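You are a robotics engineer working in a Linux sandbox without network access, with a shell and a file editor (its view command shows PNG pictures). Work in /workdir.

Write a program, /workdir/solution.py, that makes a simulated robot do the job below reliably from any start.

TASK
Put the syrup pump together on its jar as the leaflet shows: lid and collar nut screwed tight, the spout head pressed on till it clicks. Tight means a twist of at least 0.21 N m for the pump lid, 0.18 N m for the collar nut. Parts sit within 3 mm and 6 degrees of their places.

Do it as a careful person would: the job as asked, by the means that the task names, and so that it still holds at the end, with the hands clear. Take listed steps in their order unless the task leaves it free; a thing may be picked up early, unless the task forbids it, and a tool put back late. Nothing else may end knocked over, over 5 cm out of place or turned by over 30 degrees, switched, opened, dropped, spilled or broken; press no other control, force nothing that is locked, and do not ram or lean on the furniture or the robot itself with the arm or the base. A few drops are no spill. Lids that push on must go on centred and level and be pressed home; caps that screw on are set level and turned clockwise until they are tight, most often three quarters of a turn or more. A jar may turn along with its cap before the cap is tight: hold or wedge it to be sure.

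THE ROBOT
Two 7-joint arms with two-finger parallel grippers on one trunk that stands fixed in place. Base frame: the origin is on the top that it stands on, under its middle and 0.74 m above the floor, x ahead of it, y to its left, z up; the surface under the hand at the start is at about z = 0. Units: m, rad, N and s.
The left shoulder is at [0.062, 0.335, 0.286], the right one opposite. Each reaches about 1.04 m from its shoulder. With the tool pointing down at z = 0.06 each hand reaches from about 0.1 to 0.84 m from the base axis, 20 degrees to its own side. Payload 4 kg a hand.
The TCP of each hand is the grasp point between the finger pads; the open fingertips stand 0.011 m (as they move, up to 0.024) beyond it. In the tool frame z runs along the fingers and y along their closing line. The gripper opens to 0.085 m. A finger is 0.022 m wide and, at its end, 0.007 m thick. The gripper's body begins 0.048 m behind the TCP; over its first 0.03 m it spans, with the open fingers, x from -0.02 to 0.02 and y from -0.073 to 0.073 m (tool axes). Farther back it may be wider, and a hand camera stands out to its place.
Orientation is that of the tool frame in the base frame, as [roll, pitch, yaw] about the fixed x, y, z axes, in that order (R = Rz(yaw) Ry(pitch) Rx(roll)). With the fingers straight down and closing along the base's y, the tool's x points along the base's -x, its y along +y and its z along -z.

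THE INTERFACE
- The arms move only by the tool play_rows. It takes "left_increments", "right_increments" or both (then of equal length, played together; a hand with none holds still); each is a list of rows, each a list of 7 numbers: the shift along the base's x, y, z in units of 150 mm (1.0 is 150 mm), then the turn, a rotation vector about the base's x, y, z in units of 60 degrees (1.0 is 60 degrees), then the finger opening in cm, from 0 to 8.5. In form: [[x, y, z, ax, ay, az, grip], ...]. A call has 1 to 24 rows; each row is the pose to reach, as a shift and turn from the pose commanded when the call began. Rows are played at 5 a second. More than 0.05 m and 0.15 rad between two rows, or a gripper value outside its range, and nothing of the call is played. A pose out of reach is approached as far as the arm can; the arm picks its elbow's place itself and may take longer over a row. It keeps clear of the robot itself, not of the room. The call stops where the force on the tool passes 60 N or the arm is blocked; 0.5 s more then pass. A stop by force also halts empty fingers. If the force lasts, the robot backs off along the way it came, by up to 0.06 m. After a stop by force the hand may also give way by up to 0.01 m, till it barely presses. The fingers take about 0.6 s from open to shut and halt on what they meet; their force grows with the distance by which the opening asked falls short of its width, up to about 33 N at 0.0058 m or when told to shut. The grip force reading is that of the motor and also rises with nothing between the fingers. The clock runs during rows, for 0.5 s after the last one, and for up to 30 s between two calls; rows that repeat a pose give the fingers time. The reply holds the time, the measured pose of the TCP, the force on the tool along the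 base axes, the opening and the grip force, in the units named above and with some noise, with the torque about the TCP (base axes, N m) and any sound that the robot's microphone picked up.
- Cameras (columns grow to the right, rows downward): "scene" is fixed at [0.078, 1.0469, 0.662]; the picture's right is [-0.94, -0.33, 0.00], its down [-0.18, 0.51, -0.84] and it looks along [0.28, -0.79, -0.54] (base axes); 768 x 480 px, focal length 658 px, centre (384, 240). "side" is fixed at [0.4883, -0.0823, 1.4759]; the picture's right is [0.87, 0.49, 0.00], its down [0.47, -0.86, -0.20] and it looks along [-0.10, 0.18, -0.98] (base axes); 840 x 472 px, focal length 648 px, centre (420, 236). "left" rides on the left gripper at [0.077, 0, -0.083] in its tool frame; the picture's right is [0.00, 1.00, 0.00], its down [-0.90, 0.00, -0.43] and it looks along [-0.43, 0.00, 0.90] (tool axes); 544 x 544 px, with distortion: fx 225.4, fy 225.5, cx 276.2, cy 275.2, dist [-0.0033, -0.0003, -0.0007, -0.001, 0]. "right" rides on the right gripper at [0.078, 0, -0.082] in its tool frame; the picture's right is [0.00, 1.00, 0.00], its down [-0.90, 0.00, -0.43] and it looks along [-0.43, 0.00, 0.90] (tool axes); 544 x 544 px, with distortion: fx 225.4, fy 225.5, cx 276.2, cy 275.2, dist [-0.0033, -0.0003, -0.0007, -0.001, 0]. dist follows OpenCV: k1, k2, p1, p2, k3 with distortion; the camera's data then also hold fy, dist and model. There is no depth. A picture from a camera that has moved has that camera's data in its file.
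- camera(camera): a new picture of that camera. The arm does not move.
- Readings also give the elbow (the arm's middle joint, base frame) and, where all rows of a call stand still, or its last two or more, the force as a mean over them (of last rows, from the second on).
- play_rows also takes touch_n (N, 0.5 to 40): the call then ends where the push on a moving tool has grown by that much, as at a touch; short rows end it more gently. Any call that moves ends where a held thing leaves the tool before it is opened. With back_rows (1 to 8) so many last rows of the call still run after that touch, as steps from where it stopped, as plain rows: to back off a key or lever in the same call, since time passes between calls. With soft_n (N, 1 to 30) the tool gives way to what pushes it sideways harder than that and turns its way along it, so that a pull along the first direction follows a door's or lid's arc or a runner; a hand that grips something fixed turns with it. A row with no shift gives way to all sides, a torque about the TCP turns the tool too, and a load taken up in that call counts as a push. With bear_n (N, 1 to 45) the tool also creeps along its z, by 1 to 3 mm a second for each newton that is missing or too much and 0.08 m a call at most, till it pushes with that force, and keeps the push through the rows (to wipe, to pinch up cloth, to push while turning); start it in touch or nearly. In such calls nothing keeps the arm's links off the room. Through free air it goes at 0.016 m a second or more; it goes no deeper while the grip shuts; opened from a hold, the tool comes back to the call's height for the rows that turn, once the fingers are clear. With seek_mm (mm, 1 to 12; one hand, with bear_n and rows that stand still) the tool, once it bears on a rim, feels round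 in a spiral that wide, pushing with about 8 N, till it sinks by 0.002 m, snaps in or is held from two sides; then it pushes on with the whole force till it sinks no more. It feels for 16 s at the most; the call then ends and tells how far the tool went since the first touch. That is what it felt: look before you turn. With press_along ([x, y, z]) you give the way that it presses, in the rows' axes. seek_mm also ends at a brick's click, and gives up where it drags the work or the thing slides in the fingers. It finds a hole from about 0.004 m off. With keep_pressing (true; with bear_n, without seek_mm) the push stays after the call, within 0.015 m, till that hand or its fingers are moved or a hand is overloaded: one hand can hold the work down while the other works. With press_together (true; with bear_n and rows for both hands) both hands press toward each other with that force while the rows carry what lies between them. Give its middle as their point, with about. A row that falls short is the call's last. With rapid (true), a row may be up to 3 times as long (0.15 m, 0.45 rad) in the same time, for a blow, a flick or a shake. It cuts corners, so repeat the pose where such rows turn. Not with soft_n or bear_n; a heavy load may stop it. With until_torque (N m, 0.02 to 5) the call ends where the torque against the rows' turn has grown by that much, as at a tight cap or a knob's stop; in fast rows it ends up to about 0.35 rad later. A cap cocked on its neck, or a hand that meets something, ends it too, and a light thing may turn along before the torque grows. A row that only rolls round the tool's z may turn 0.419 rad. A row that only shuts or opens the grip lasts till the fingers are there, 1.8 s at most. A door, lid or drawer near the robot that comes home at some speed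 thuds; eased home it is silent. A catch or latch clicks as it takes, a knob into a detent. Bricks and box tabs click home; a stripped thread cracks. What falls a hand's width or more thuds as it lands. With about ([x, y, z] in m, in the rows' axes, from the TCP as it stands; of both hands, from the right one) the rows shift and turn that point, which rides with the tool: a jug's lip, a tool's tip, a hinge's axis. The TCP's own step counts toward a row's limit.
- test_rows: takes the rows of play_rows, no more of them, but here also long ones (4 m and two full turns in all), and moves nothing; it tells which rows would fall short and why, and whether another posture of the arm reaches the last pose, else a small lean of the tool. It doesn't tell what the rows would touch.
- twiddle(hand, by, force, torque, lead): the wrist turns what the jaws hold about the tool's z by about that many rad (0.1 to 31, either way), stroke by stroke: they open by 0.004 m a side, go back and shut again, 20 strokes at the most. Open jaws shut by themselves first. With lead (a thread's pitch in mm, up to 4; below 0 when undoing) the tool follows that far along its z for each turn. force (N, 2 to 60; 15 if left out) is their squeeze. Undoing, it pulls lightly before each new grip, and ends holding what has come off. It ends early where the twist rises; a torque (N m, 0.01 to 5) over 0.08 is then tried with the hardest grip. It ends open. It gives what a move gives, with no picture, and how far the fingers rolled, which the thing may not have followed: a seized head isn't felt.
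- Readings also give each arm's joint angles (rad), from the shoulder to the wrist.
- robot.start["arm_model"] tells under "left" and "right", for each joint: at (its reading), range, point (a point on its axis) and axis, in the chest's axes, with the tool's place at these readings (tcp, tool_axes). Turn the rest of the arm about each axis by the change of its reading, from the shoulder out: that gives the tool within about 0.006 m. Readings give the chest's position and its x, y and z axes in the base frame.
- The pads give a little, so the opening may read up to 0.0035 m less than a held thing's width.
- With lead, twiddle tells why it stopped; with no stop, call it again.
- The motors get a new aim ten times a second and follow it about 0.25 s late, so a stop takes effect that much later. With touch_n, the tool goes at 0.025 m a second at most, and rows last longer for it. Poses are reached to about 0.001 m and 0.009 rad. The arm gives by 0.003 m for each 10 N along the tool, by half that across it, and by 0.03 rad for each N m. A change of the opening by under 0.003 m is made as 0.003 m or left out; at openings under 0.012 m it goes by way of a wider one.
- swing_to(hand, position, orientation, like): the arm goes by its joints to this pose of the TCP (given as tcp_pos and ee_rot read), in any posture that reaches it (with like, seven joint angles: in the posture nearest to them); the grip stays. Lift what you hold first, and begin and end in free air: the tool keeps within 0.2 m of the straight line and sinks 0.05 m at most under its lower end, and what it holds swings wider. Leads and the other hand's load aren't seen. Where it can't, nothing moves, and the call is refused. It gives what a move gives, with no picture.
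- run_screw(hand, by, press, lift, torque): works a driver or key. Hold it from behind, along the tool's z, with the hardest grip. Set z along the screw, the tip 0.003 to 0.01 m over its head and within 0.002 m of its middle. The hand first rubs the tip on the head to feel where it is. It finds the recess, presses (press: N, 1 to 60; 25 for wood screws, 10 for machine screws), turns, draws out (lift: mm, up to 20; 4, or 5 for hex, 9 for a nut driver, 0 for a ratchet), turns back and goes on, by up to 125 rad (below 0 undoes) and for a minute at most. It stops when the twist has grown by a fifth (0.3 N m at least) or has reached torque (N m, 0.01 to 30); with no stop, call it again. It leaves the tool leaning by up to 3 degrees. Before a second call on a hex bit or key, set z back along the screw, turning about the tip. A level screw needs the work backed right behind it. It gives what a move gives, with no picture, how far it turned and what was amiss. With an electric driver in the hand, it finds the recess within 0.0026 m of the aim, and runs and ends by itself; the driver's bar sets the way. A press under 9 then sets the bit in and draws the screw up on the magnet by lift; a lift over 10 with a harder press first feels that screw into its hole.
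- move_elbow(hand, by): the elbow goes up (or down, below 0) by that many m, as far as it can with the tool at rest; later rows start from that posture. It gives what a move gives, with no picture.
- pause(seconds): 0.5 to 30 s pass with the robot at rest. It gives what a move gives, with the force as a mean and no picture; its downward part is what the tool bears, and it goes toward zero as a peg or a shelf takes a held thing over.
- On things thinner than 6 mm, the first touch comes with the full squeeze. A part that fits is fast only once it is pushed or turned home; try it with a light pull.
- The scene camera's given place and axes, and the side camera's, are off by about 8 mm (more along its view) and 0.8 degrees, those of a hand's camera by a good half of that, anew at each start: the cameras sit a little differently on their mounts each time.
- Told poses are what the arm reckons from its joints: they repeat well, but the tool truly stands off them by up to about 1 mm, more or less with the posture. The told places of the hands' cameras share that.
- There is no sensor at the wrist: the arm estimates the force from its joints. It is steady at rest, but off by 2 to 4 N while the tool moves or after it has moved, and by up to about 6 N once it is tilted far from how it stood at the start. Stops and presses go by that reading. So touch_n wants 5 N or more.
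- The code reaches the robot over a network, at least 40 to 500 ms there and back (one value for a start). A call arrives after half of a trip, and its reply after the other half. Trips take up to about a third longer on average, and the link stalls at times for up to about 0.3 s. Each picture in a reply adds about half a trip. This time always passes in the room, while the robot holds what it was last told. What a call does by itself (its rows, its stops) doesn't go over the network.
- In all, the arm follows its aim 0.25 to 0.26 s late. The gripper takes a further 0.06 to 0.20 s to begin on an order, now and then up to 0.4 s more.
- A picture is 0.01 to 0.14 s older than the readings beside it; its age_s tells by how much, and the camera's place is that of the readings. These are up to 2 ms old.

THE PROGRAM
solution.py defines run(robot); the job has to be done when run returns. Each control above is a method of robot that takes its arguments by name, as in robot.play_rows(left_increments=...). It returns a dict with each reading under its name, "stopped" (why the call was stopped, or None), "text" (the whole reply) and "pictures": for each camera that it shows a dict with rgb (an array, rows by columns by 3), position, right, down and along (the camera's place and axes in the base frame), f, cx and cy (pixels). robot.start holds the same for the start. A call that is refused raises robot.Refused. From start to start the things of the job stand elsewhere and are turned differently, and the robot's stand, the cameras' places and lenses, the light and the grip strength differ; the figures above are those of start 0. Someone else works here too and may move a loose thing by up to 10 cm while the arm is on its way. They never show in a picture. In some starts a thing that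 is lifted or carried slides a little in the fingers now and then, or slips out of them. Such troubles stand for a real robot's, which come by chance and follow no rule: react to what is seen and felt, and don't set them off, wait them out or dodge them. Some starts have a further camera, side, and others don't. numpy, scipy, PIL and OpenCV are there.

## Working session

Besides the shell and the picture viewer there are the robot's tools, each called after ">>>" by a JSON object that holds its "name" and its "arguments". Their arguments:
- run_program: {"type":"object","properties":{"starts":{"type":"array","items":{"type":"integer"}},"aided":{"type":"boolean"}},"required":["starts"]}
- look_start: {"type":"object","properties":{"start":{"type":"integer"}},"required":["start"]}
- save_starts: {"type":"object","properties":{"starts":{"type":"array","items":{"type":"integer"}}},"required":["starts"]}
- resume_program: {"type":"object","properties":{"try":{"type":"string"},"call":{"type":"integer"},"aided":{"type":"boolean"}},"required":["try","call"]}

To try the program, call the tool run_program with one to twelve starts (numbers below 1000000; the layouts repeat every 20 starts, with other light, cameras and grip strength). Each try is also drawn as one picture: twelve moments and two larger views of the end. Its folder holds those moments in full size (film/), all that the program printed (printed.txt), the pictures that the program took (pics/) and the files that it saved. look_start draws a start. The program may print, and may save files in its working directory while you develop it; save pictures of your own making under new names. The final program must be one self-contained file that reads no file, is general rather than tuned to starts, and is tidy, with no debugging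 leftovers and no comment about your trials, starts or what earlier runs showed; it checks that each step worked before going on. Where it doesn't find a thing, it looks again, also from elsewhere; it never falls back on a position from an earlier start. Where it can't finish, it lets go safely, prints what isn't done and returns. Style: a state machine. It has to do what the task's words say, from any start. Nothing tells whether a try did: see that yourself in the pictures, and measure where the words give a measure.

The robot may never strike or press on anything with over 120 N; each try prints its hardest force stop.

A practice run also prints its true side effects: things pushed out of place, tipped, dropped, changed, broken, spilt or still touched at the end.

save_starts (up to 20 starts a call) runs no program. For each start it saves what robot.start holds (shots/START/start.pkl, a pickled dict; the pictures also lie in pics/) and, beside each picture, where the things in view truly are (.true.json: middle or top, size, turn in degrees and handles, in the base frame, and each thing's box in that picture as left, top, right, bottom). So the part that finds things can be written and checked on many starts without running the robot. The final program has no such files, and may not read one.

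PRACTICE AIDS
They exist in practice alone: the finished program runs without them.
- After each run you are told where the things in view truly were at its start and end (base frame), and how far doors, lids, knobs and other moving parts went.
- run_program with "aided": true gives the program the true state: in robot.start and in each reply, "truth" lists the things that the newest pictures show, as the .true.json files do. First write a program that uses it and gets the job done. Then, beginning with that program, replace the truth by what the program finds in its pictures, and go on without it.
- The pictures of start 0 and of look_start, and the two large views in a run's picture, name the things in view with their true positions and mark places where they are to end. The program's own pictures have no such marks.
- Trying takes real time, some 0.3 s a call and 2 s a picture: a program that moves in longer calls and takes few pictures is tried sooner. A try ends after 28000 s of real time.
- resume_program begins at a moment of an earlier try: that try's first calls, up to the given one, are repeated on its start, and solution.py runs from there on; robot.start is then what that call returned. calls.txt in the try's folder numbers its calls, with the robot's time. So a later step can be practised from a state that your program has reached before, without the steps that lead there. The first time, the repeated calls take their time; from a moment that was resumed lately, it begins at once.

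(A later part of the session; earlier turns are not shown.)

View /workdir/view/side0.png

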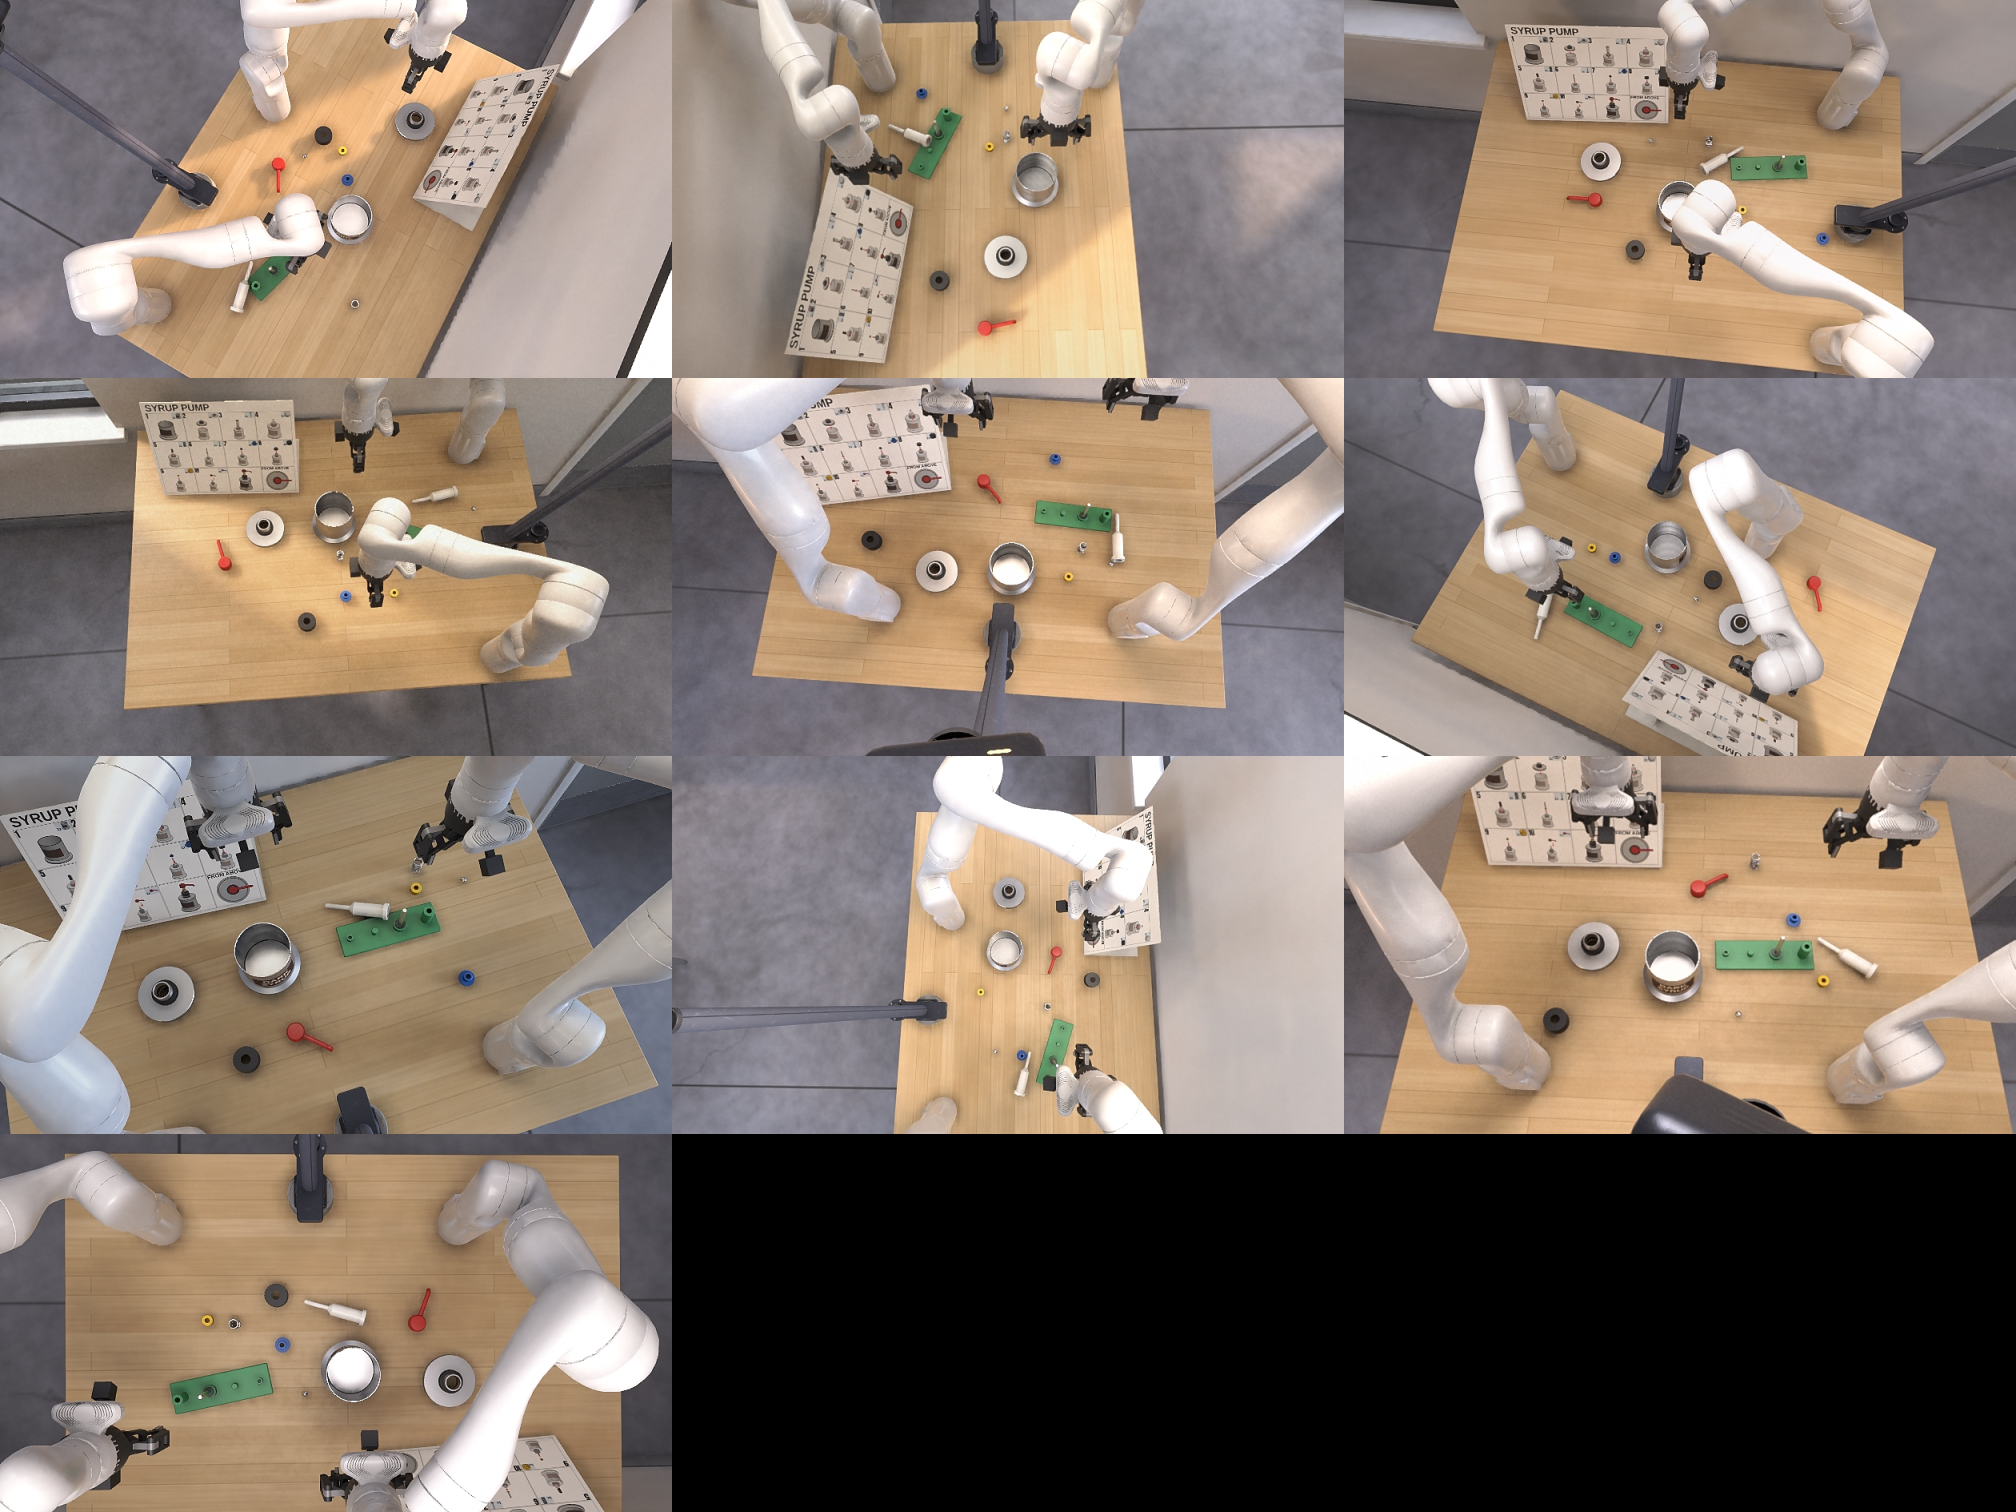

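View /workdir/view/scene0.png

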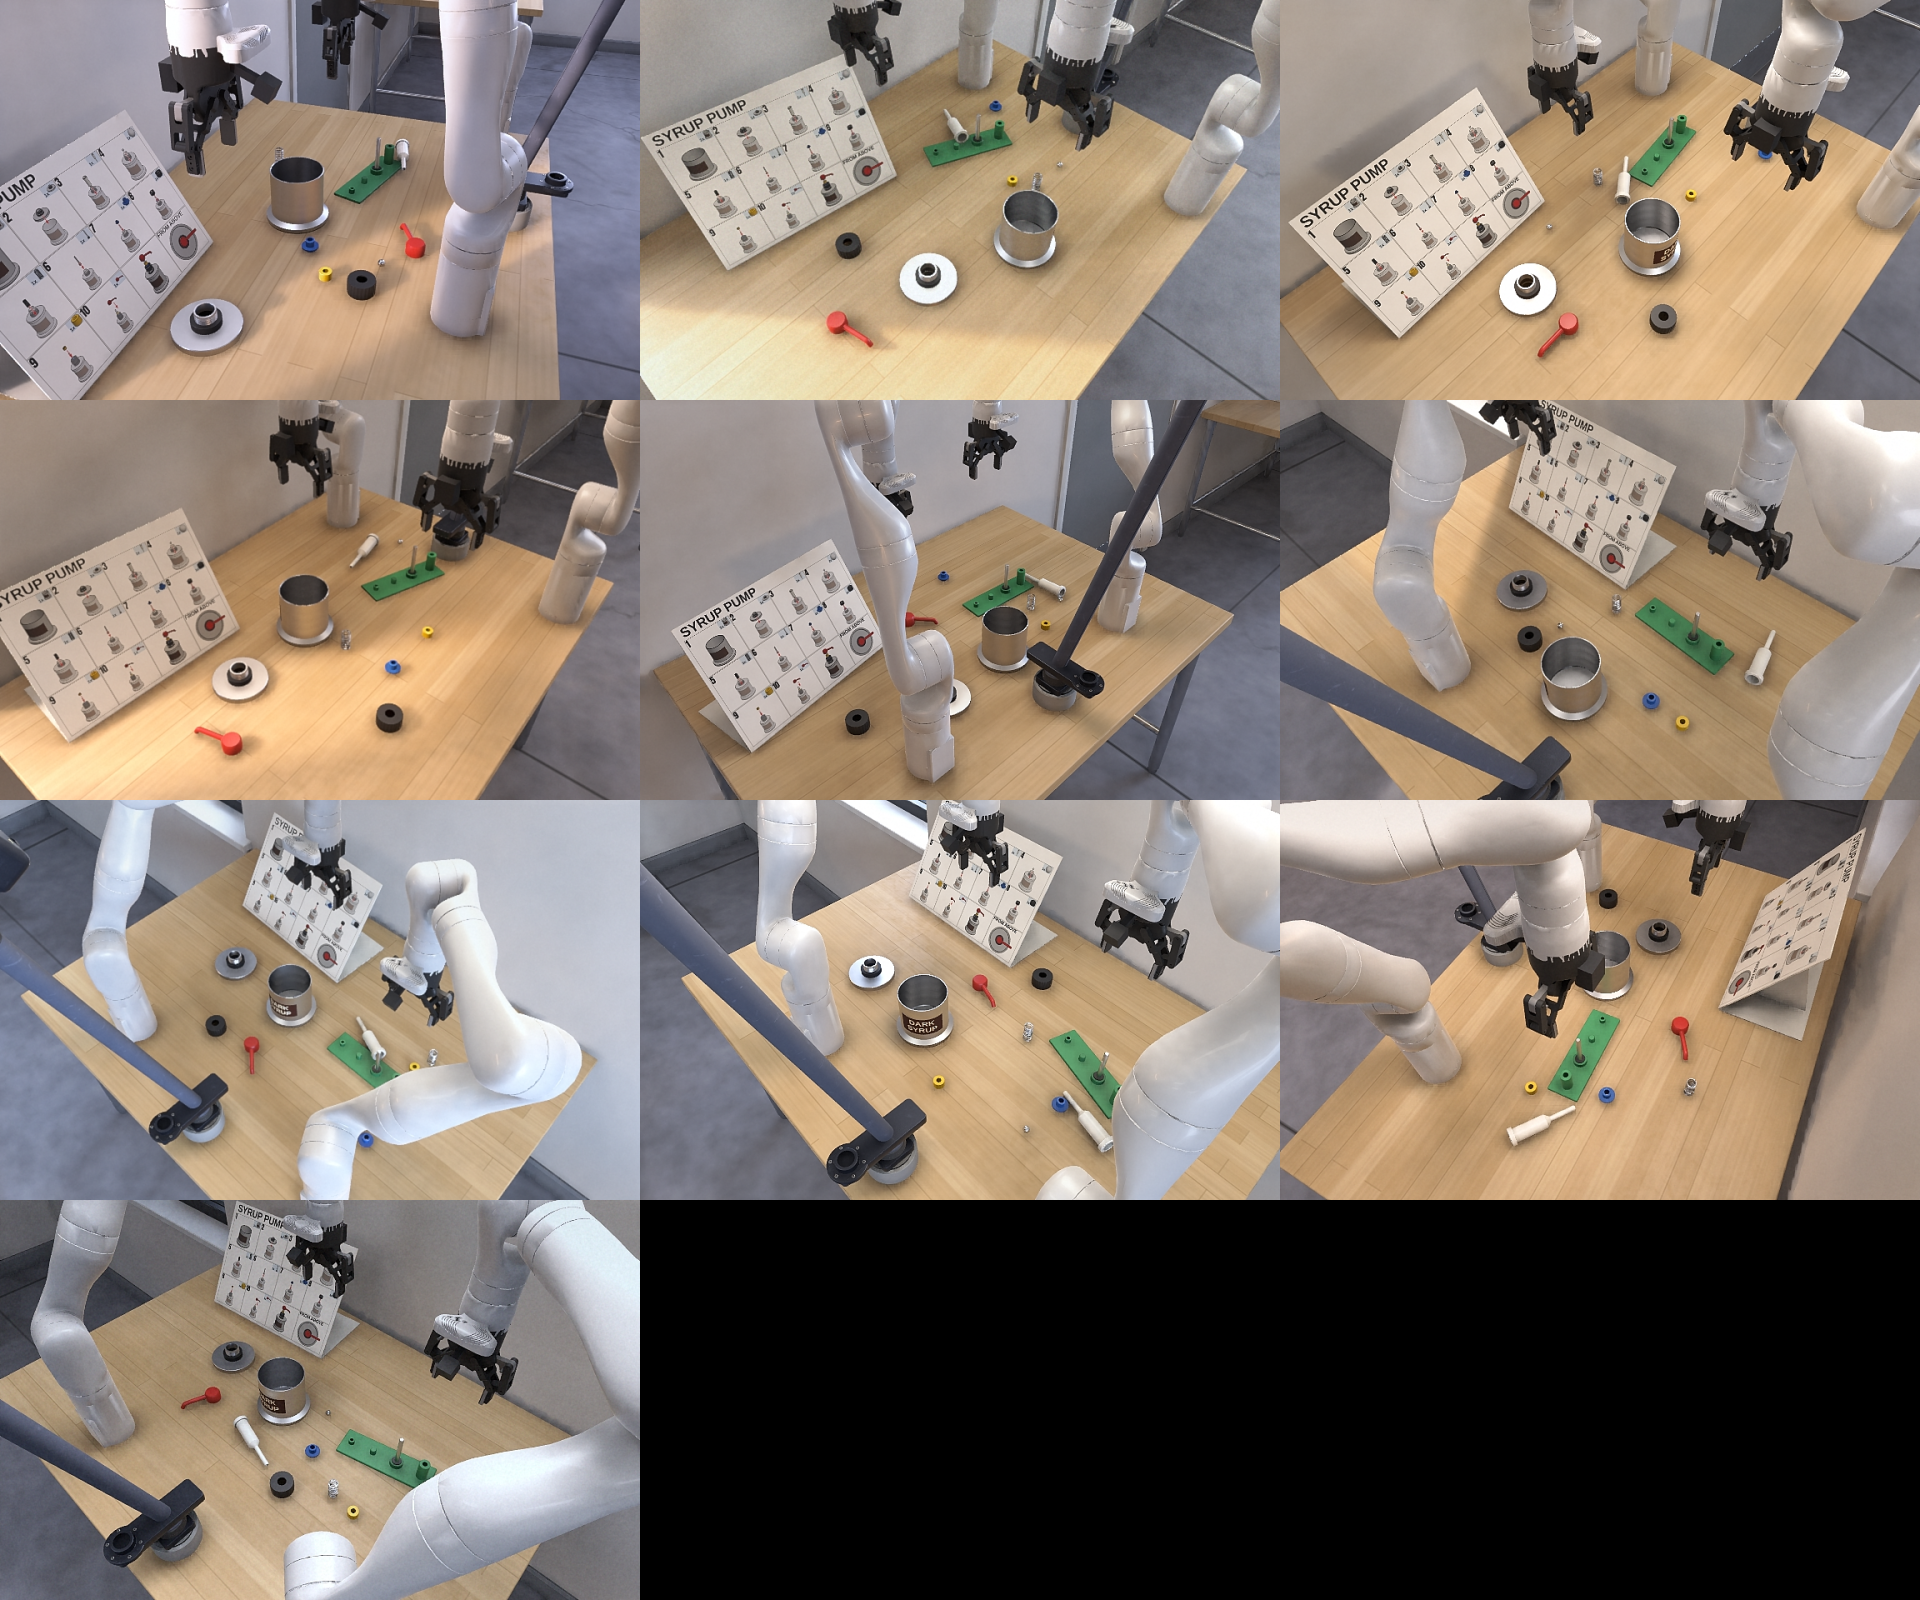

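```bash
cd /workdir; mkdir -p dev; cat > dev/lib0.py <<'EOF'
import numpy as np, cv2, pickle, json
from scipy.spatial.transform import Rotation as Rot
DOWN = np.array([[-1.,0,0],[0,1,0],[0,0,-1]])
def rz(a): return Rot.from_rotvec([0,0,a]).as_matrix()
def rv(v): return Rot.from_rotvec(v).as_matrix()
class H:
    def __init__(s, robot):
        s.r=robot; s.last=robot.start; s.grip={h:min(8.5,robot.start[h+'_gripper_width']*100) for h in ('left','right')}
    def pose(s,h):
        return np.array(s.last[h+'_tcp_pos']), Rot.from_euler('xyz',s.last[h+'_ee_rot']).as_matrix()
    def go(s,h,p=None,R=None,grip=None,step=0.04,turn=0.13,hold=0,**kw):
        p0,R0=s.pose(h)
        p=p0 if p is None else np.array(p,float); R=R0 if R is None else R
        if grip is not None: s.grip[h]=grip
        d=p-p0; w=Rot.from_matrix(R@R0.T).as_rotvec()
        n=max(1,int(np.ceil(max(np.linalg.norm(d)/step,np.linalg.norm(w)/turn))))
        m=min(n,24-hold)
        rows=[[*(d*k/n/0.15),*(w*k/n/(np.pi/3)),s.grip[h]] for k in range(1,m+1)]
        rows+=[rows[-1]]*hold
        s.last=s.r.play_rows(**{h+'_increments':[[float(x) for x in r] for r in rows]},**kw)
        if s.last['stopped']: print('stopped',s.last['stopped'])
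        elif m<n: return s.go(h,p,R,None,step,turn,hold,**kw)
        return s.last
    def cam(s,c):
        r=s.r.camera(camera=c); return r['pictures'][c]
def look_R(along, down_hint):
    a=np.array(along,float); a/=np.linalg.norm(a)
    d=np.array(down_hint,float); d-=a*(d@a); d/=np.linalg.norm(d)
    r=np.cross(d,a)
    C=np.array([[0,1,0],[-0.9026,0,-0.4305],[-0.4305,0,0.9026]]).T
    return np.array([r,d,a]).T@C.T
EOF
cat dev/lib0.py > solution.py; cat >> solution.py <<'EOF'
def run(robot):
    h=H(robot)
    print(robot.start['truth'] if 'truth' in robot.start else None)
    h.go('right',[0.3,-0.25,0.3])
    # leaflet plane
    n=np.array([-0.82,0,0.57]); up=np.array([0.57,0,0.82]); c=np.array([0.64,0.49,0.135])
    R=look_R(-n,up)
    first=True
    for dist,u,v in [(0.26,0,0)]+[(0.135,u,v) for v in (0.085,-0.005,-0.095) for u in (0.14,0.047,-0.047,-0.14)]:
        cp=c+n*dist+up*v+np.array([0,u,0])
        p=cp-R@np.array([0.077,0,-0.083])
        if dist<0.2:
            Rr=look_R(-n+0.0*up,up); p=cp-Rr@np.array([0.077,0,-0.083])
        r=h.go('left',p,R,hold=1)
        print(p, r['left_tcp_pos'], list(r['pictures']))
        if first: print(r['text']); first=False
        pic=h.cam('left')
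EOF
```

```text
(no output)
```

>>> {"name": "run_program", "arguments": {"starts": [0], "aided": true}}

```text
start 0: the program ran to its end; ended at 32 s after 27 calls; force stops 0; side effects: none; picture: runs/002_start0/film.png
truly, at the start (base frame, m): syrup jar middle [0.421, 0.135, 0.058], turned -1.0 degrees; pump barrel middle [0.252, -0.164, 0.022], turned 13.0 degrees; valve ball middle [0.213, 0.24, 0.007], turned -9.0 degrees; pump spring middle [0.541, -0.06, 0.023], turned -37.0 degrees; pump plunger middle [0.301, -0.089, 0.054], turned -106.0 degrees; guide bush middle [0.357, 0.237, 0.013], turned 88.0 degrees; portion ring middle [0.303, 0.306, 0.008], turned -176.0 degrees; pump lid middle [0.447, 0.49, 0.022], turned -153.0 degrees; collar nut middle [0.232, 0.319, 0.014], turned -176.0 degrees; spout head middle [0.176, 0.153, 0.013], turned -60.0 degrees; drain rack middle [0.308, -0.065, 0.027], turned -106.0 degrees; leaflet middle [0.645, 0.49, 0.133], turned -91.0 degrees
truly, at the end (base frame, m): syrup jar middle [0.421, 0.135, 0.058], turned -1.0 degrees; pump barrel middle [0.252, -0.164, 0.022], turned 13.0 degrees; valve ball middle [0.213, 0.24, 0.007], turned -9.0 degrees; pump spring middle [0.541, -0.06, 0.023], turned -37.0 degrees; pump plunger middle [0.301, -0.089, 0.054], turned -106.0 degrees; guide bush middle [0.357, 0.237, 0.013], turned 88.0 degrees; portion ring middle [0.303, 0.306, 0.008], turned -176.0 degrees; pump lid middle [0.447, 0.49, 0.022], turned -153.0 degrees; collar nut middle [0.232, 0.319, 0.014], turned -176.0 degrees; spout head middle [0.176, 0.153, 0.013], turned -60.0 degrees; leaflet middle [0.666, 0.49, 0.133], turned -92.0 degrees; drain rack middle [0.308, -0.065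, 0.027], turned -106.0 degrees
4, 0.025], 'yaw': 88.0, 'tilt': 0, 'foot_top_z': [0.0, 0.025]}, {'name': 'portion ring', 'centre': [0.303, 0.306, 0.008], 'size': [0.024, 0.024, 0.016], 'yaw': -176.0, 'tilt': 0, 'foot_top_z': [0.0, 0.016]}, {'name': 'pump lid', 'centre': [0.447, 0.49, 0.022], 'size': [0.118, 0.118, 0.043], 'yaw': -153.0, 'tilt': 0, 'foot_top_z': [0.0, 0.043]}, {'name': 'collar nut', 'centre': [0.232, 0.319, 0.014], 'size': [0.052, 0.052, 0.027], 'yaw': -176.0, 'tilt': 0, 'foot_top_z': [0.0, 0.027]}, {'name': 'spout head', 'centre': [0.176, 0.153, 0.013], 'size': [0.102, 0.038, 0.026], 'yaw': -60.0, 'tilt': 0, 'foot_top_z': [0.0, 0.026]}, {'name': 'drain rack', 'centre': [0.308, -0.065, 0.027], 'size': [0.22, 0.07, 0.054], 'yaw': -106.0, 'tilt': 0, 'foot_top_z': [0.0, 0.054]}, {'name': 'leaflet', 'centre': [0.645, 0.49, 0.133], 'size': [0.42, 0.193, 0.265], 'yaw': -91.0, 'tilt': 0, 'foot_top_z': [0.0, 0.265]}]
[0.53480679 0.49       0.24924782] [0.5347, 0.4902, 0.2492] []
clock: 4.7
left_tcp_pos: [0.5347, 0.4902, 0.2492]
left_ee_rot: [3.138, 0.52, -3.141]
left_ft_force: [2.1, -1.7, -3.0]
left_ft_torque: [0.08, -0.01, 0.0]
left_gripper_width: 0.0851
left_grip_force: 0.0
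left_joint angles: [0.038, 0.258, 0.621, 1.951, -0.721, 0.634, -2.093]
left_elbow: [0.1711, 0.3319, 0.692]
right_tcp_pos: [0.3007, -0.2501, 0.3]
right_ee_rot: [3.142, 0.0, 3.14]
right_ft_force: [-0.6, -0.8, 1.0]
right_ft_torque: [0.08, -0.11, 0.07]
right_gripper_width: 0.0851
right_grip_force: 0.1
right_joint angles: [0.473, -0.115, 0.138, 1.99, 0.016, 1.267, 2.801]
right_elbow: [0.0208, -0.3558, 0.704]
left joints allow a turn about the tool's z of: [6.283, -1.396]
chest position: [0.0, -0.0001, 0.2858]
chest axes: [[1.0, 0.0, 0.0], [0.0, 1.0, 0.0], [0.0, 0.0, 1.0]]
[0.68575679 0.63       0.24769782] [0.6864, 0.6298, 0.2479] []
[0.68575679 0.537      0.24769782] [0.6849, 0.5368, 0.2469] []
[0.68575679 0.443      0.24769782] [0.6861, 0.4428, 0.2486] []
[0.68575679 0.35       0.24769782] [0.6859, 0.3499, 0.2474] []
[0.63445679 0.63       0.17389782] [0.6339, 0.6309, 0.1733] []
[0.63445679 0.537      0.17389782] [0.6353, 0.5364, 0.1743] []
[0.63445679 0.443      0.17389782] [0.634, 0.4429, 0.1745] []
[0.63445679 0.35       0.17389782] [0.6346, 0.3498, 0.1733] []
[0.58315679 0.63       0.10009782] [0.5829, 0.6303, 0.1002] []
[0.58315679 0.537      0.10009782] [0.5833, 0.5366, 0.0999] []
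[0.58315679 0.443      0.10009782] [0.5836, 0.4434, 0.1006] []
[0.58315679 0.35       0.10009782] [0.5835, 0.3499, 0.0998] []
```

```bash
cd /workdir; ls runs runs/002_start0 runs/002_start0/pics; cat runs/002_start0/calls.txt | head -8 | cut -c1-300; python3 -c "
import cv2,glob,numpy as np
fs=sorted(glob.glob('runs/002_start0/pics/*_left.png'))
print(fs)
fs=[f for f in fs if '000_' not in f]
ims=[cv2.rotate(cv2.imread(f),cv2.ROTATE_180) for f in fs]
cv2.imwrite('view/a.png',cv2.resize(ims[0],None,fx=2.5,fy=2.5,interpolation=cv2.INTER_CUBIC))
ims=[cv2.resize(i[140:420,130:410],None,fx=1.8,fy=1.8,interpolation=cv2.INTER_CUBIC) for i in ims[1:]]
cv2.imwrite('view/b.png',np.vstack([np.hstack(ims[j:j+4]) for j in (0,4,8)]))
"
```

```text
runs:
002_start0

runs/002_start0:
calls.txt
film
film.png
pics
printed.txt
solution.py

runs/002_start0/pics:
000_left.json
000_left.png
000_right.json
000_right.png
000_scene.json
000_scene.png
000_side.json
000_side.png
003_left.json
003_left.png
006_left.json
006_left.png
008_left.json
008_left.png
010_left.json
010_left.png
013_left.json
013_left.png
015_left.json
015_left.png
018_left.json
018_left.png
020_left.json
020_left.png
022_left.json
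022_left.png
025_left.json
025_left.png
027_left.json
027_left.png
029_left.json
029_left.png
032_left.json
032_left.png
1 2.9 s play_rows
2 4.7 s play_rows
3 4.9 s camera
4 7.3 s play_rows
5 7.5 s camera
6 9.3 s play_rows
7 9.6 s camera
8 11.3 s play_rows
['runs/002_start0/pics/000_left.png', 'runs/002_start0/pics/003_left.png', 'runs/002_start0/pics/006_left.png', 'runs/002_start0/pics/008_left.png', 'runs/002_start0/pics/010_left.png', 'runs/002_start0/pics/013_left.png', 'runs/002_start0/pics/015_left.png', 'runs/002_start0/pics/018_left.png', 'runs/002_start0/pics/020_left.png', 'runs/002_start0/pics/022_left.png', 'runs/002_start0/pics/025_left.png', 'runs/002_start0/pics/027_left.png', 'runs/002_start0/pics/029_left.png', 'runs/002_start0/pics/032_left.png']
```

View /workdir/view/b.png

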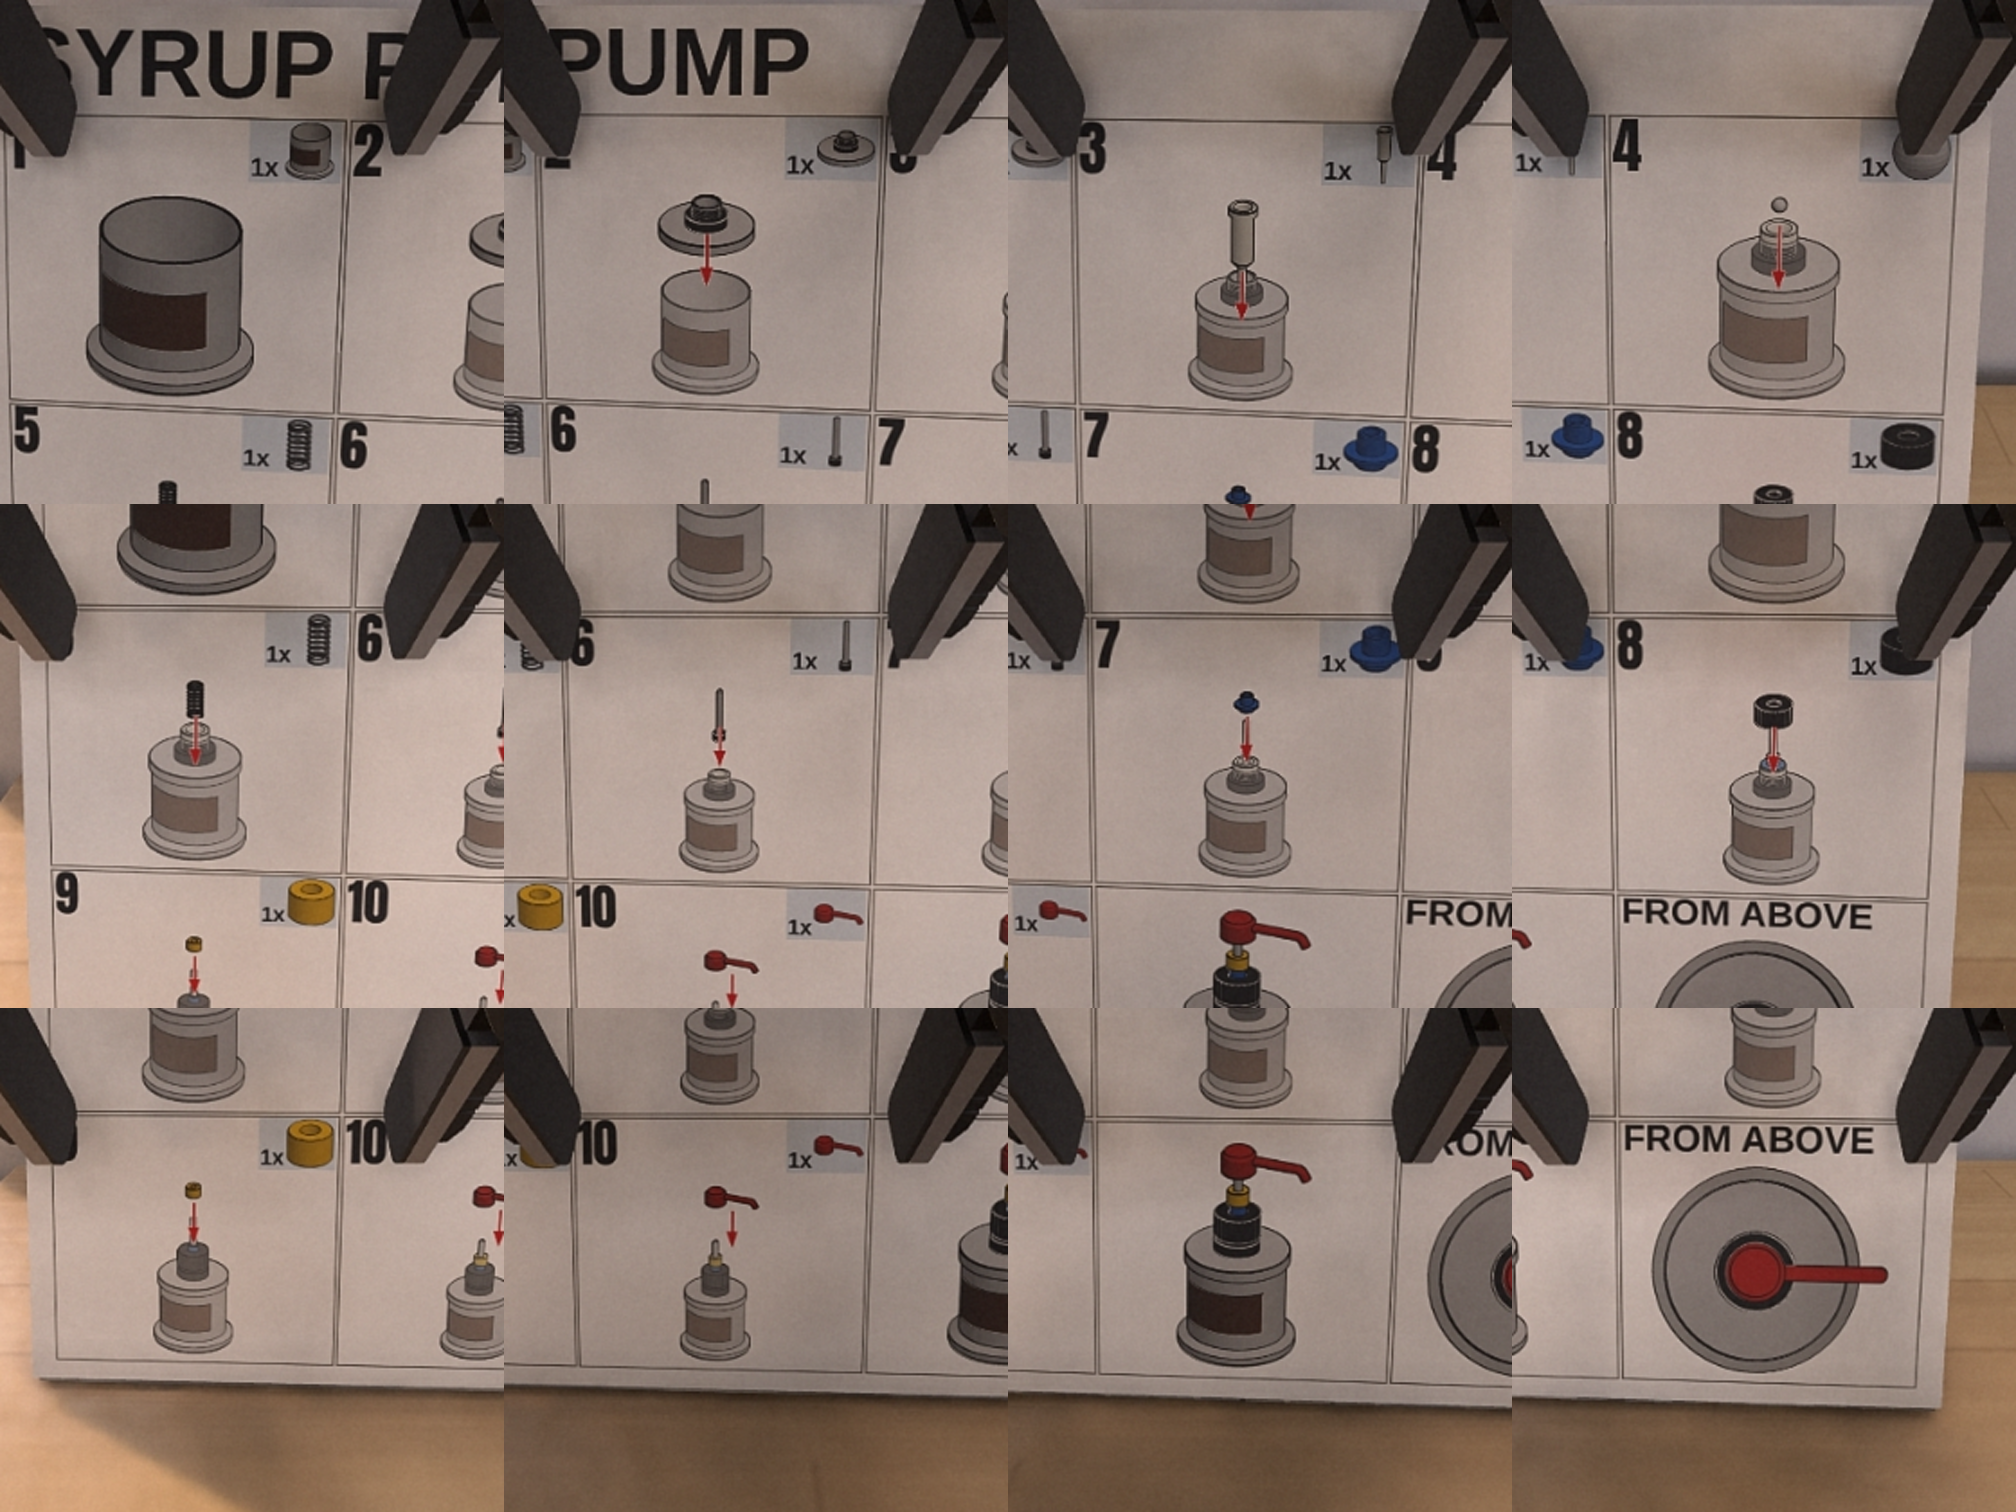

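```bash
cd /workdir
cat dev/lib0.py > solution.py; cat >> solution.py <<'EOF'
def run(robot):
    h=H(robot)
    T={t['name']:t for t in robot.start['truth']}
    def view(hand,c,elev,az,dist):
        a=np.array([np.cos(az)*np.cos(elev),np.sin(az)*np.cos(elev),-np.sin(elev)])
        R=look_R(a,[np.cos(az),np.sin(az),0.0])
        cp=np.array(c)-a*dist
        p=cp-R@np.array([0.077,0,-0.083])
        return p,R
    h.go('left',[0.35,0.35,0.35])
    for name in ['pump plunger','pump spring','portion ring','collar nut','guide bush','valve ball','pump barrel']:
        c=np.array(T[name]['centre'])
        p0,R0=h.pose('right')
        z=max(T[name]['foot_top_z'][1]+0.02,0.06)
        if name in('valve ball','pump barrel'): z=0.14
        p=np.array([c[0]+0.02,c[1],z])
        h.go('right',[p0[0],p0[1],0.16]); h.go('right',[p[0],p[1],0.16],DOWN); r=h.go('right',p,DOWN,hold=1)
        print(name,r['right_tcp_pos'],r['right_joint angles'])
        h.cam('right')
    h.go('right',[0.3,-0.1,0.2]); h.go('right',[0.35,-0.3,0.25])
    for name in ['syrup jar','pump lid','spout head']:
        c=np.array(T[name]['centre'])
        p0,R0=h.pose('left')
        z=max(T[name]['foot_top_z'][1]+0.02,0.06)
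        p=np.array([c[0]+0.02,c[1],z])
        if name=='syrup jar': p[0]-=0.05
        h.go('left',[p0[0],p0[1],0.16]); h.go('left',[p[0],p[1],0.16],DOWN); r=h.go('left',p,DOWN,hold=1)
        print(name,r['left_tcp_pos'],r['left_joint angles'])
        h.cam('left')
    # fine positioning behaviour
    h.go('left',[0.35,0.2,0.2])
    for tgt in ([0.38,0.15,0.2],[0.3,0.1,0.22]):
      for k in range(5):
        r=h.go('left',tgt,DOWN)
        print(k,np.round((np.array(r['left_tcp_pos'])-tgt)*1000,2),r['left_ee_rot'],r['left_ft_force'],r['clock'])
    print(r['text'])
    print(robot.test_rows(left_increments=[[0,0,0,0,0,3,8],[-1.4,1,-1,0,0,0,8],[4,0,0,0,0,0,8]]))
EOF
```

```text
(no output)
```

>>> {"name": "run_program", "arguments": {"starts": [9], "aided": true}}

```text
start 9: the program ran to its end; ended at 65 s after 55 calls; force stops 0; side effects: none; picture: runs/003_start9/film.png
truly, at the start (base frame, m): syrup jar middle [0.384, 0.086, 0.058], turned -90.0 degrees; pump barrel middle [0.251, 0.051, 0.014], turned 161.0 degrees; valve ball middle [0.437, -0.016, 0.007], turned 36.0 degrees; pump spring middle [0.281, -0.167, 0.023], turned 126.0 degrees; pump plunger middle [0.428, -0.225, 0.054], turned -78.0 degrees; guide bush middle [0.327, -0.065, 0.013], turned 158.0 degrees; portion ring middle [0.273, -0.229, 0.008], turned 0.0 degrees; pump lid middle [0.411, 0.307, 0.022], turned -22.0 degrees; collar nut middle [0.219, -0.077, 0.014], turned -111.0 degrees; spout head middle [0.251, 0.246, 0.013], turned 159.0 degrees; drain rack middle [0.423, -0.2, 0.027], turned -78.0 degrees; leaflet middle [0.648, 0.344, 0.133], turned -85.0 degrees
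truly, at the end (base frame, m): syrup jar middle [0.384, 0.086, 0.058], turned -90.0 degrees; pump barrel middle [0.251, 0.051, 0.014], turned 161.0 degrees; valve ball middle [0.437, -0.016, 0.007], turned 36.0 degrees; pump spring middle [0.281, -0.167, 0.023], turned 126.0 degrees; pump plunger middle [0.428, -0.225, 0.054], turned -78.0 degrees; guide bush middle [0.327, -0.065, 0.013], turned 158.0 degrees; portion ring middle [0.273, -0.229, 0.008], turned 0.0 degrees; pump lid middle [0.411, 0.307, 0.022], turned -22.0 degrees; collar nut middle [0.219, -0.077, 0.014], turned -111.0 degrees; spout head middle [0.251, 0.246, 0.013], turned 159.0 degrees; drain rack middle [0.423, -0.2, 0.027], turned -78.0 degrees; leaflet middle [0.648, 0.344, 0.133], turned -85.0 degrees
38]
right_ft_force: [-1.5, -1.0, 0.2]
right_ft_torque: [0.15, -0.12, -0.05]
right_gripper_width: 0.085
right_grip_force: 0.1
right_joint angles: [-1.052, 0.625, -1.754, 1.995, 0.634, 1.333, 2.231]
right_elbow: [0.168, -0.546, 0.631]
left joints allow a turn about the tool's z of: [2.094, -5.411]
chest position: [0.0001, -0.0001, 0.2857]
chest axes: [[1.0, 0.0, 0.0], [0.0, 1.0, 0.0], [0.0, 0.0, 1.0]]
{'stopped': None, 'text': 'left hand would fall short: row 2, 3 (row 2: joint 4 at its end (1 is at the shoulder); short by 0.118 m and 1.239 rad; no clear posture reaches the last pose from here)', 'left hand would fall short': 'row 2, 3 (row 2: joint 4 at its end (1 is at the shoulder); short by 0.118 m and 1.239 rad; no clear posture reaches the last pose from here)', 'truth': [{'name': 'syrup jar', 'centre': [0.384, 0.086, 0.058], 'size': [0.132, 0.132, 0.115], 'yaw': -90.0, 'tilt': 0, 'foot_top_z': [0.0, 0.115]}, {'name': 'pump barrel', 'centre': [0.251, 0.051, 0.014], 'size': [0.036, 0.036, 0.139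], 'yaw': 161.0, 'tilt': 87, 'foot_top_z': [-0.015, 0.044]}, {'name': 'valve ball', 'centre': [0.437, -0.016, 0.007], 'size': [0.014, 0.014, 0.014], 'yaw': 36.0, 'tilt': 0, 'foot_top_z': [0.0, 0.014]}, {'name': 'pump spring', 'centre': [0.281, -0.167, 0.023], 'size': [0.021, 0.021, 0.045], 'yaw': 126.0, 'tilt': 0, 'foot_top_z': [0.0, 0.045]}, {'name': 'pump plunger', 'centre': [0.428, -0.225, 0.054], 'size': [0.021, 0.021, 0.092], 'yaw': -78.0, 'tilt': 0, 'foot_top_z': [0.008, 0.1]}, {'name': 'guide bush', 'centre': [0.327, -0.065, 0.013], 'size': [0.034, 0.034, 0.025], 'yaw': 158.0, 'tilt': 0, 'foot_top_z': [0.0, 0.025]}, {'name': 'portion ring', 'centre': [0.273, -0.229, 0.008], 'size': [0.024, 0.024, 0.016], 'yaw': 0.0, 'tilt': 0, 'foot_top_z': [0.0, 0.016]}, {'name': 'pump lid', 'centre': [0.411, 0.307, 0.022], 'size': [0.118, 0.118, 0.043], 'yaw': -22.0, 'tilt': 0, 'foot_top_z': [0.0, 0.043]}, {'name': 'collar nut', 'centre': [0.219, -0.077, 0.014], 'size': [0.052, 0.052, 0.027], 'yaw': -111.0, 'tilt': 0, 'foot_top_z': [0.0, 0.027]}, {'name': 'spout head', 'centre': [0.251, 0.246, 0.013], 'size': [0.102, 0.038, 0.026], 'yaw': 159.0, 'tilt': 0, 'foot_top_z': [0.0, 0.026]}, {'name': 'drain rack', 'centre': [0.423, -0.2, 0.027], 'size': [0.22, 0.07, 0.054], 'yaw': -78.0, 'tilt': 0, 'foot_top_z': [0.0, 0.054]}, {'name': 'leaflet', 'centre': [0.648, 0.344, 0.133], 'size': [0.42, 0.193, 0.265], 'yaw': -85.0, 'tilt': 0, 'foot_top_z': [0.0, 0.265]}], 'pictures': {}}
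```

```bash
cd /workdir; head -22 runs/003_start9/printed.txt | cut -c1-200; python3 -c "
import cv2,glob,numpy as np
fs=sorted(glob.glob('runs/003_start9/pics/*.png'))
fs=[f for f in fs if '000_' not in f]
ims=[cv2.rotate(cv2.imread(f),cv2.ROTATE_180) for f in fs]
o=[]
for k,i in enumerate(ims):
    if k in (0,7,8,6): o.append(cv2.resize(i[110:430,110:430],(480,480),interpolation=cv2.INTER_CUBIC))
    else: o.append(cv2.resize(i[170:330,190:350],(480,480),interpolation=cv2.INTER_CUBIC))
o+=[o[0]*0]*2
cv2.imwrite('view/b.png',np.vstack([np.hstack(o[j:j+4]) for j in (0,4,8)]))
"
```

```text
pump plunger [0.4477, -0.2246, 0.1196] [-0.478, 0.846, -1.225, 1.908, 0.916, 1.094, 2.009]
pump spring [0.3005, -0.1671, 0.0655] [-0.152, 0.724, -1.066, 2.313, 1.044, 0.735, 1.45]
portion ring [0.2919, -0.2294, 0.06] [-0.34, 0.698, -1.072, 2.431, 1.134, 0.681, 1.497]
collar nut [0.239, -0.0775, 0.0604] [0.284, 0.689, -0.934, 2.267, 0.977, 0.658, 1.192]
guide bush [0.3473, -0.0654, 0.0603] [0.113, 0.829, -0.969, 1.998, 0.941, 0.852, 1.51]
valve ball [0.456, -0.0159, 0.1396] [0.115, 0.887, -1.049, 1.52, 0.801, 1.211, 1.84]
pump barrel [0.2711, 0.0505, 0.1401] [0.417, 0.756, -1.056, 1.773, 0.747, 1.075, 1.401]
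syrup jar [0.3531, 0.086, 0.1357] [0.012, 0.627, -1.0, 1.955, 0.663, 0.932, 1.789]
pump lid [0.4309, 0.3063, 0.0627] [-0.552, 0.761, -0.906, 2.063, 0.89, 0.77, 2.222]
spout head [0.2706, 0.2464, 0.0599] [-0.208, 0.511, -0.759, 2.517, 0.981, 0.412, 1.721]
0 [ 0.  -1.1  0.4] [3.138, 0.002, 3.14] [-0.2, 0.6, 0.5] 56.5
1 [-0.2  0.8  0.3] [-3.138, -0.002, -3.134] [-0.3, 0.0, -1.8] 57.3
2 [-0.3  0.6  0.1] [3.138, 0.004, 3.14] [-1.7, -1.0, -0.4] 58.1
3 [ 0.5 -0.3 -0.6] [-3.138, -0.002, 3.14] [-0.9, -0.1, -0.5] 58.9
4 [ 0.6 -0.1  0.5] [-3.138, -0.002, 3.14] [-1.5, 0.8, -0.7] 59.7
0 [-1.   0.2 -0.1] [3.138, 0.005, 3.142] [-0.7, 0.0, -1.9] 61.1
1 [ 0.1 -0.4 -0.2] [-3.142, -0.002, 3.14] [-0.7, 1.0, -1.0] 62.0
2 [ 0.3 -0.4 -0.3] [-3.138, -0.003, -3.142] [0.0, 0.7, -0.6] 62.8
3 [ 0.2  1.  -0.3] [3.138, 0.002, 3.141] [-2.0, 0.1, -1.1] 63.6
4 [ 0.2 -0.3  0.9] [3.138, 0.003, 3.141] [-1.3, 0.9, -1.4] 64.5
clock: 64.5
left_tcp_pos: [0.3002, 0.0997, 0.2209]
```

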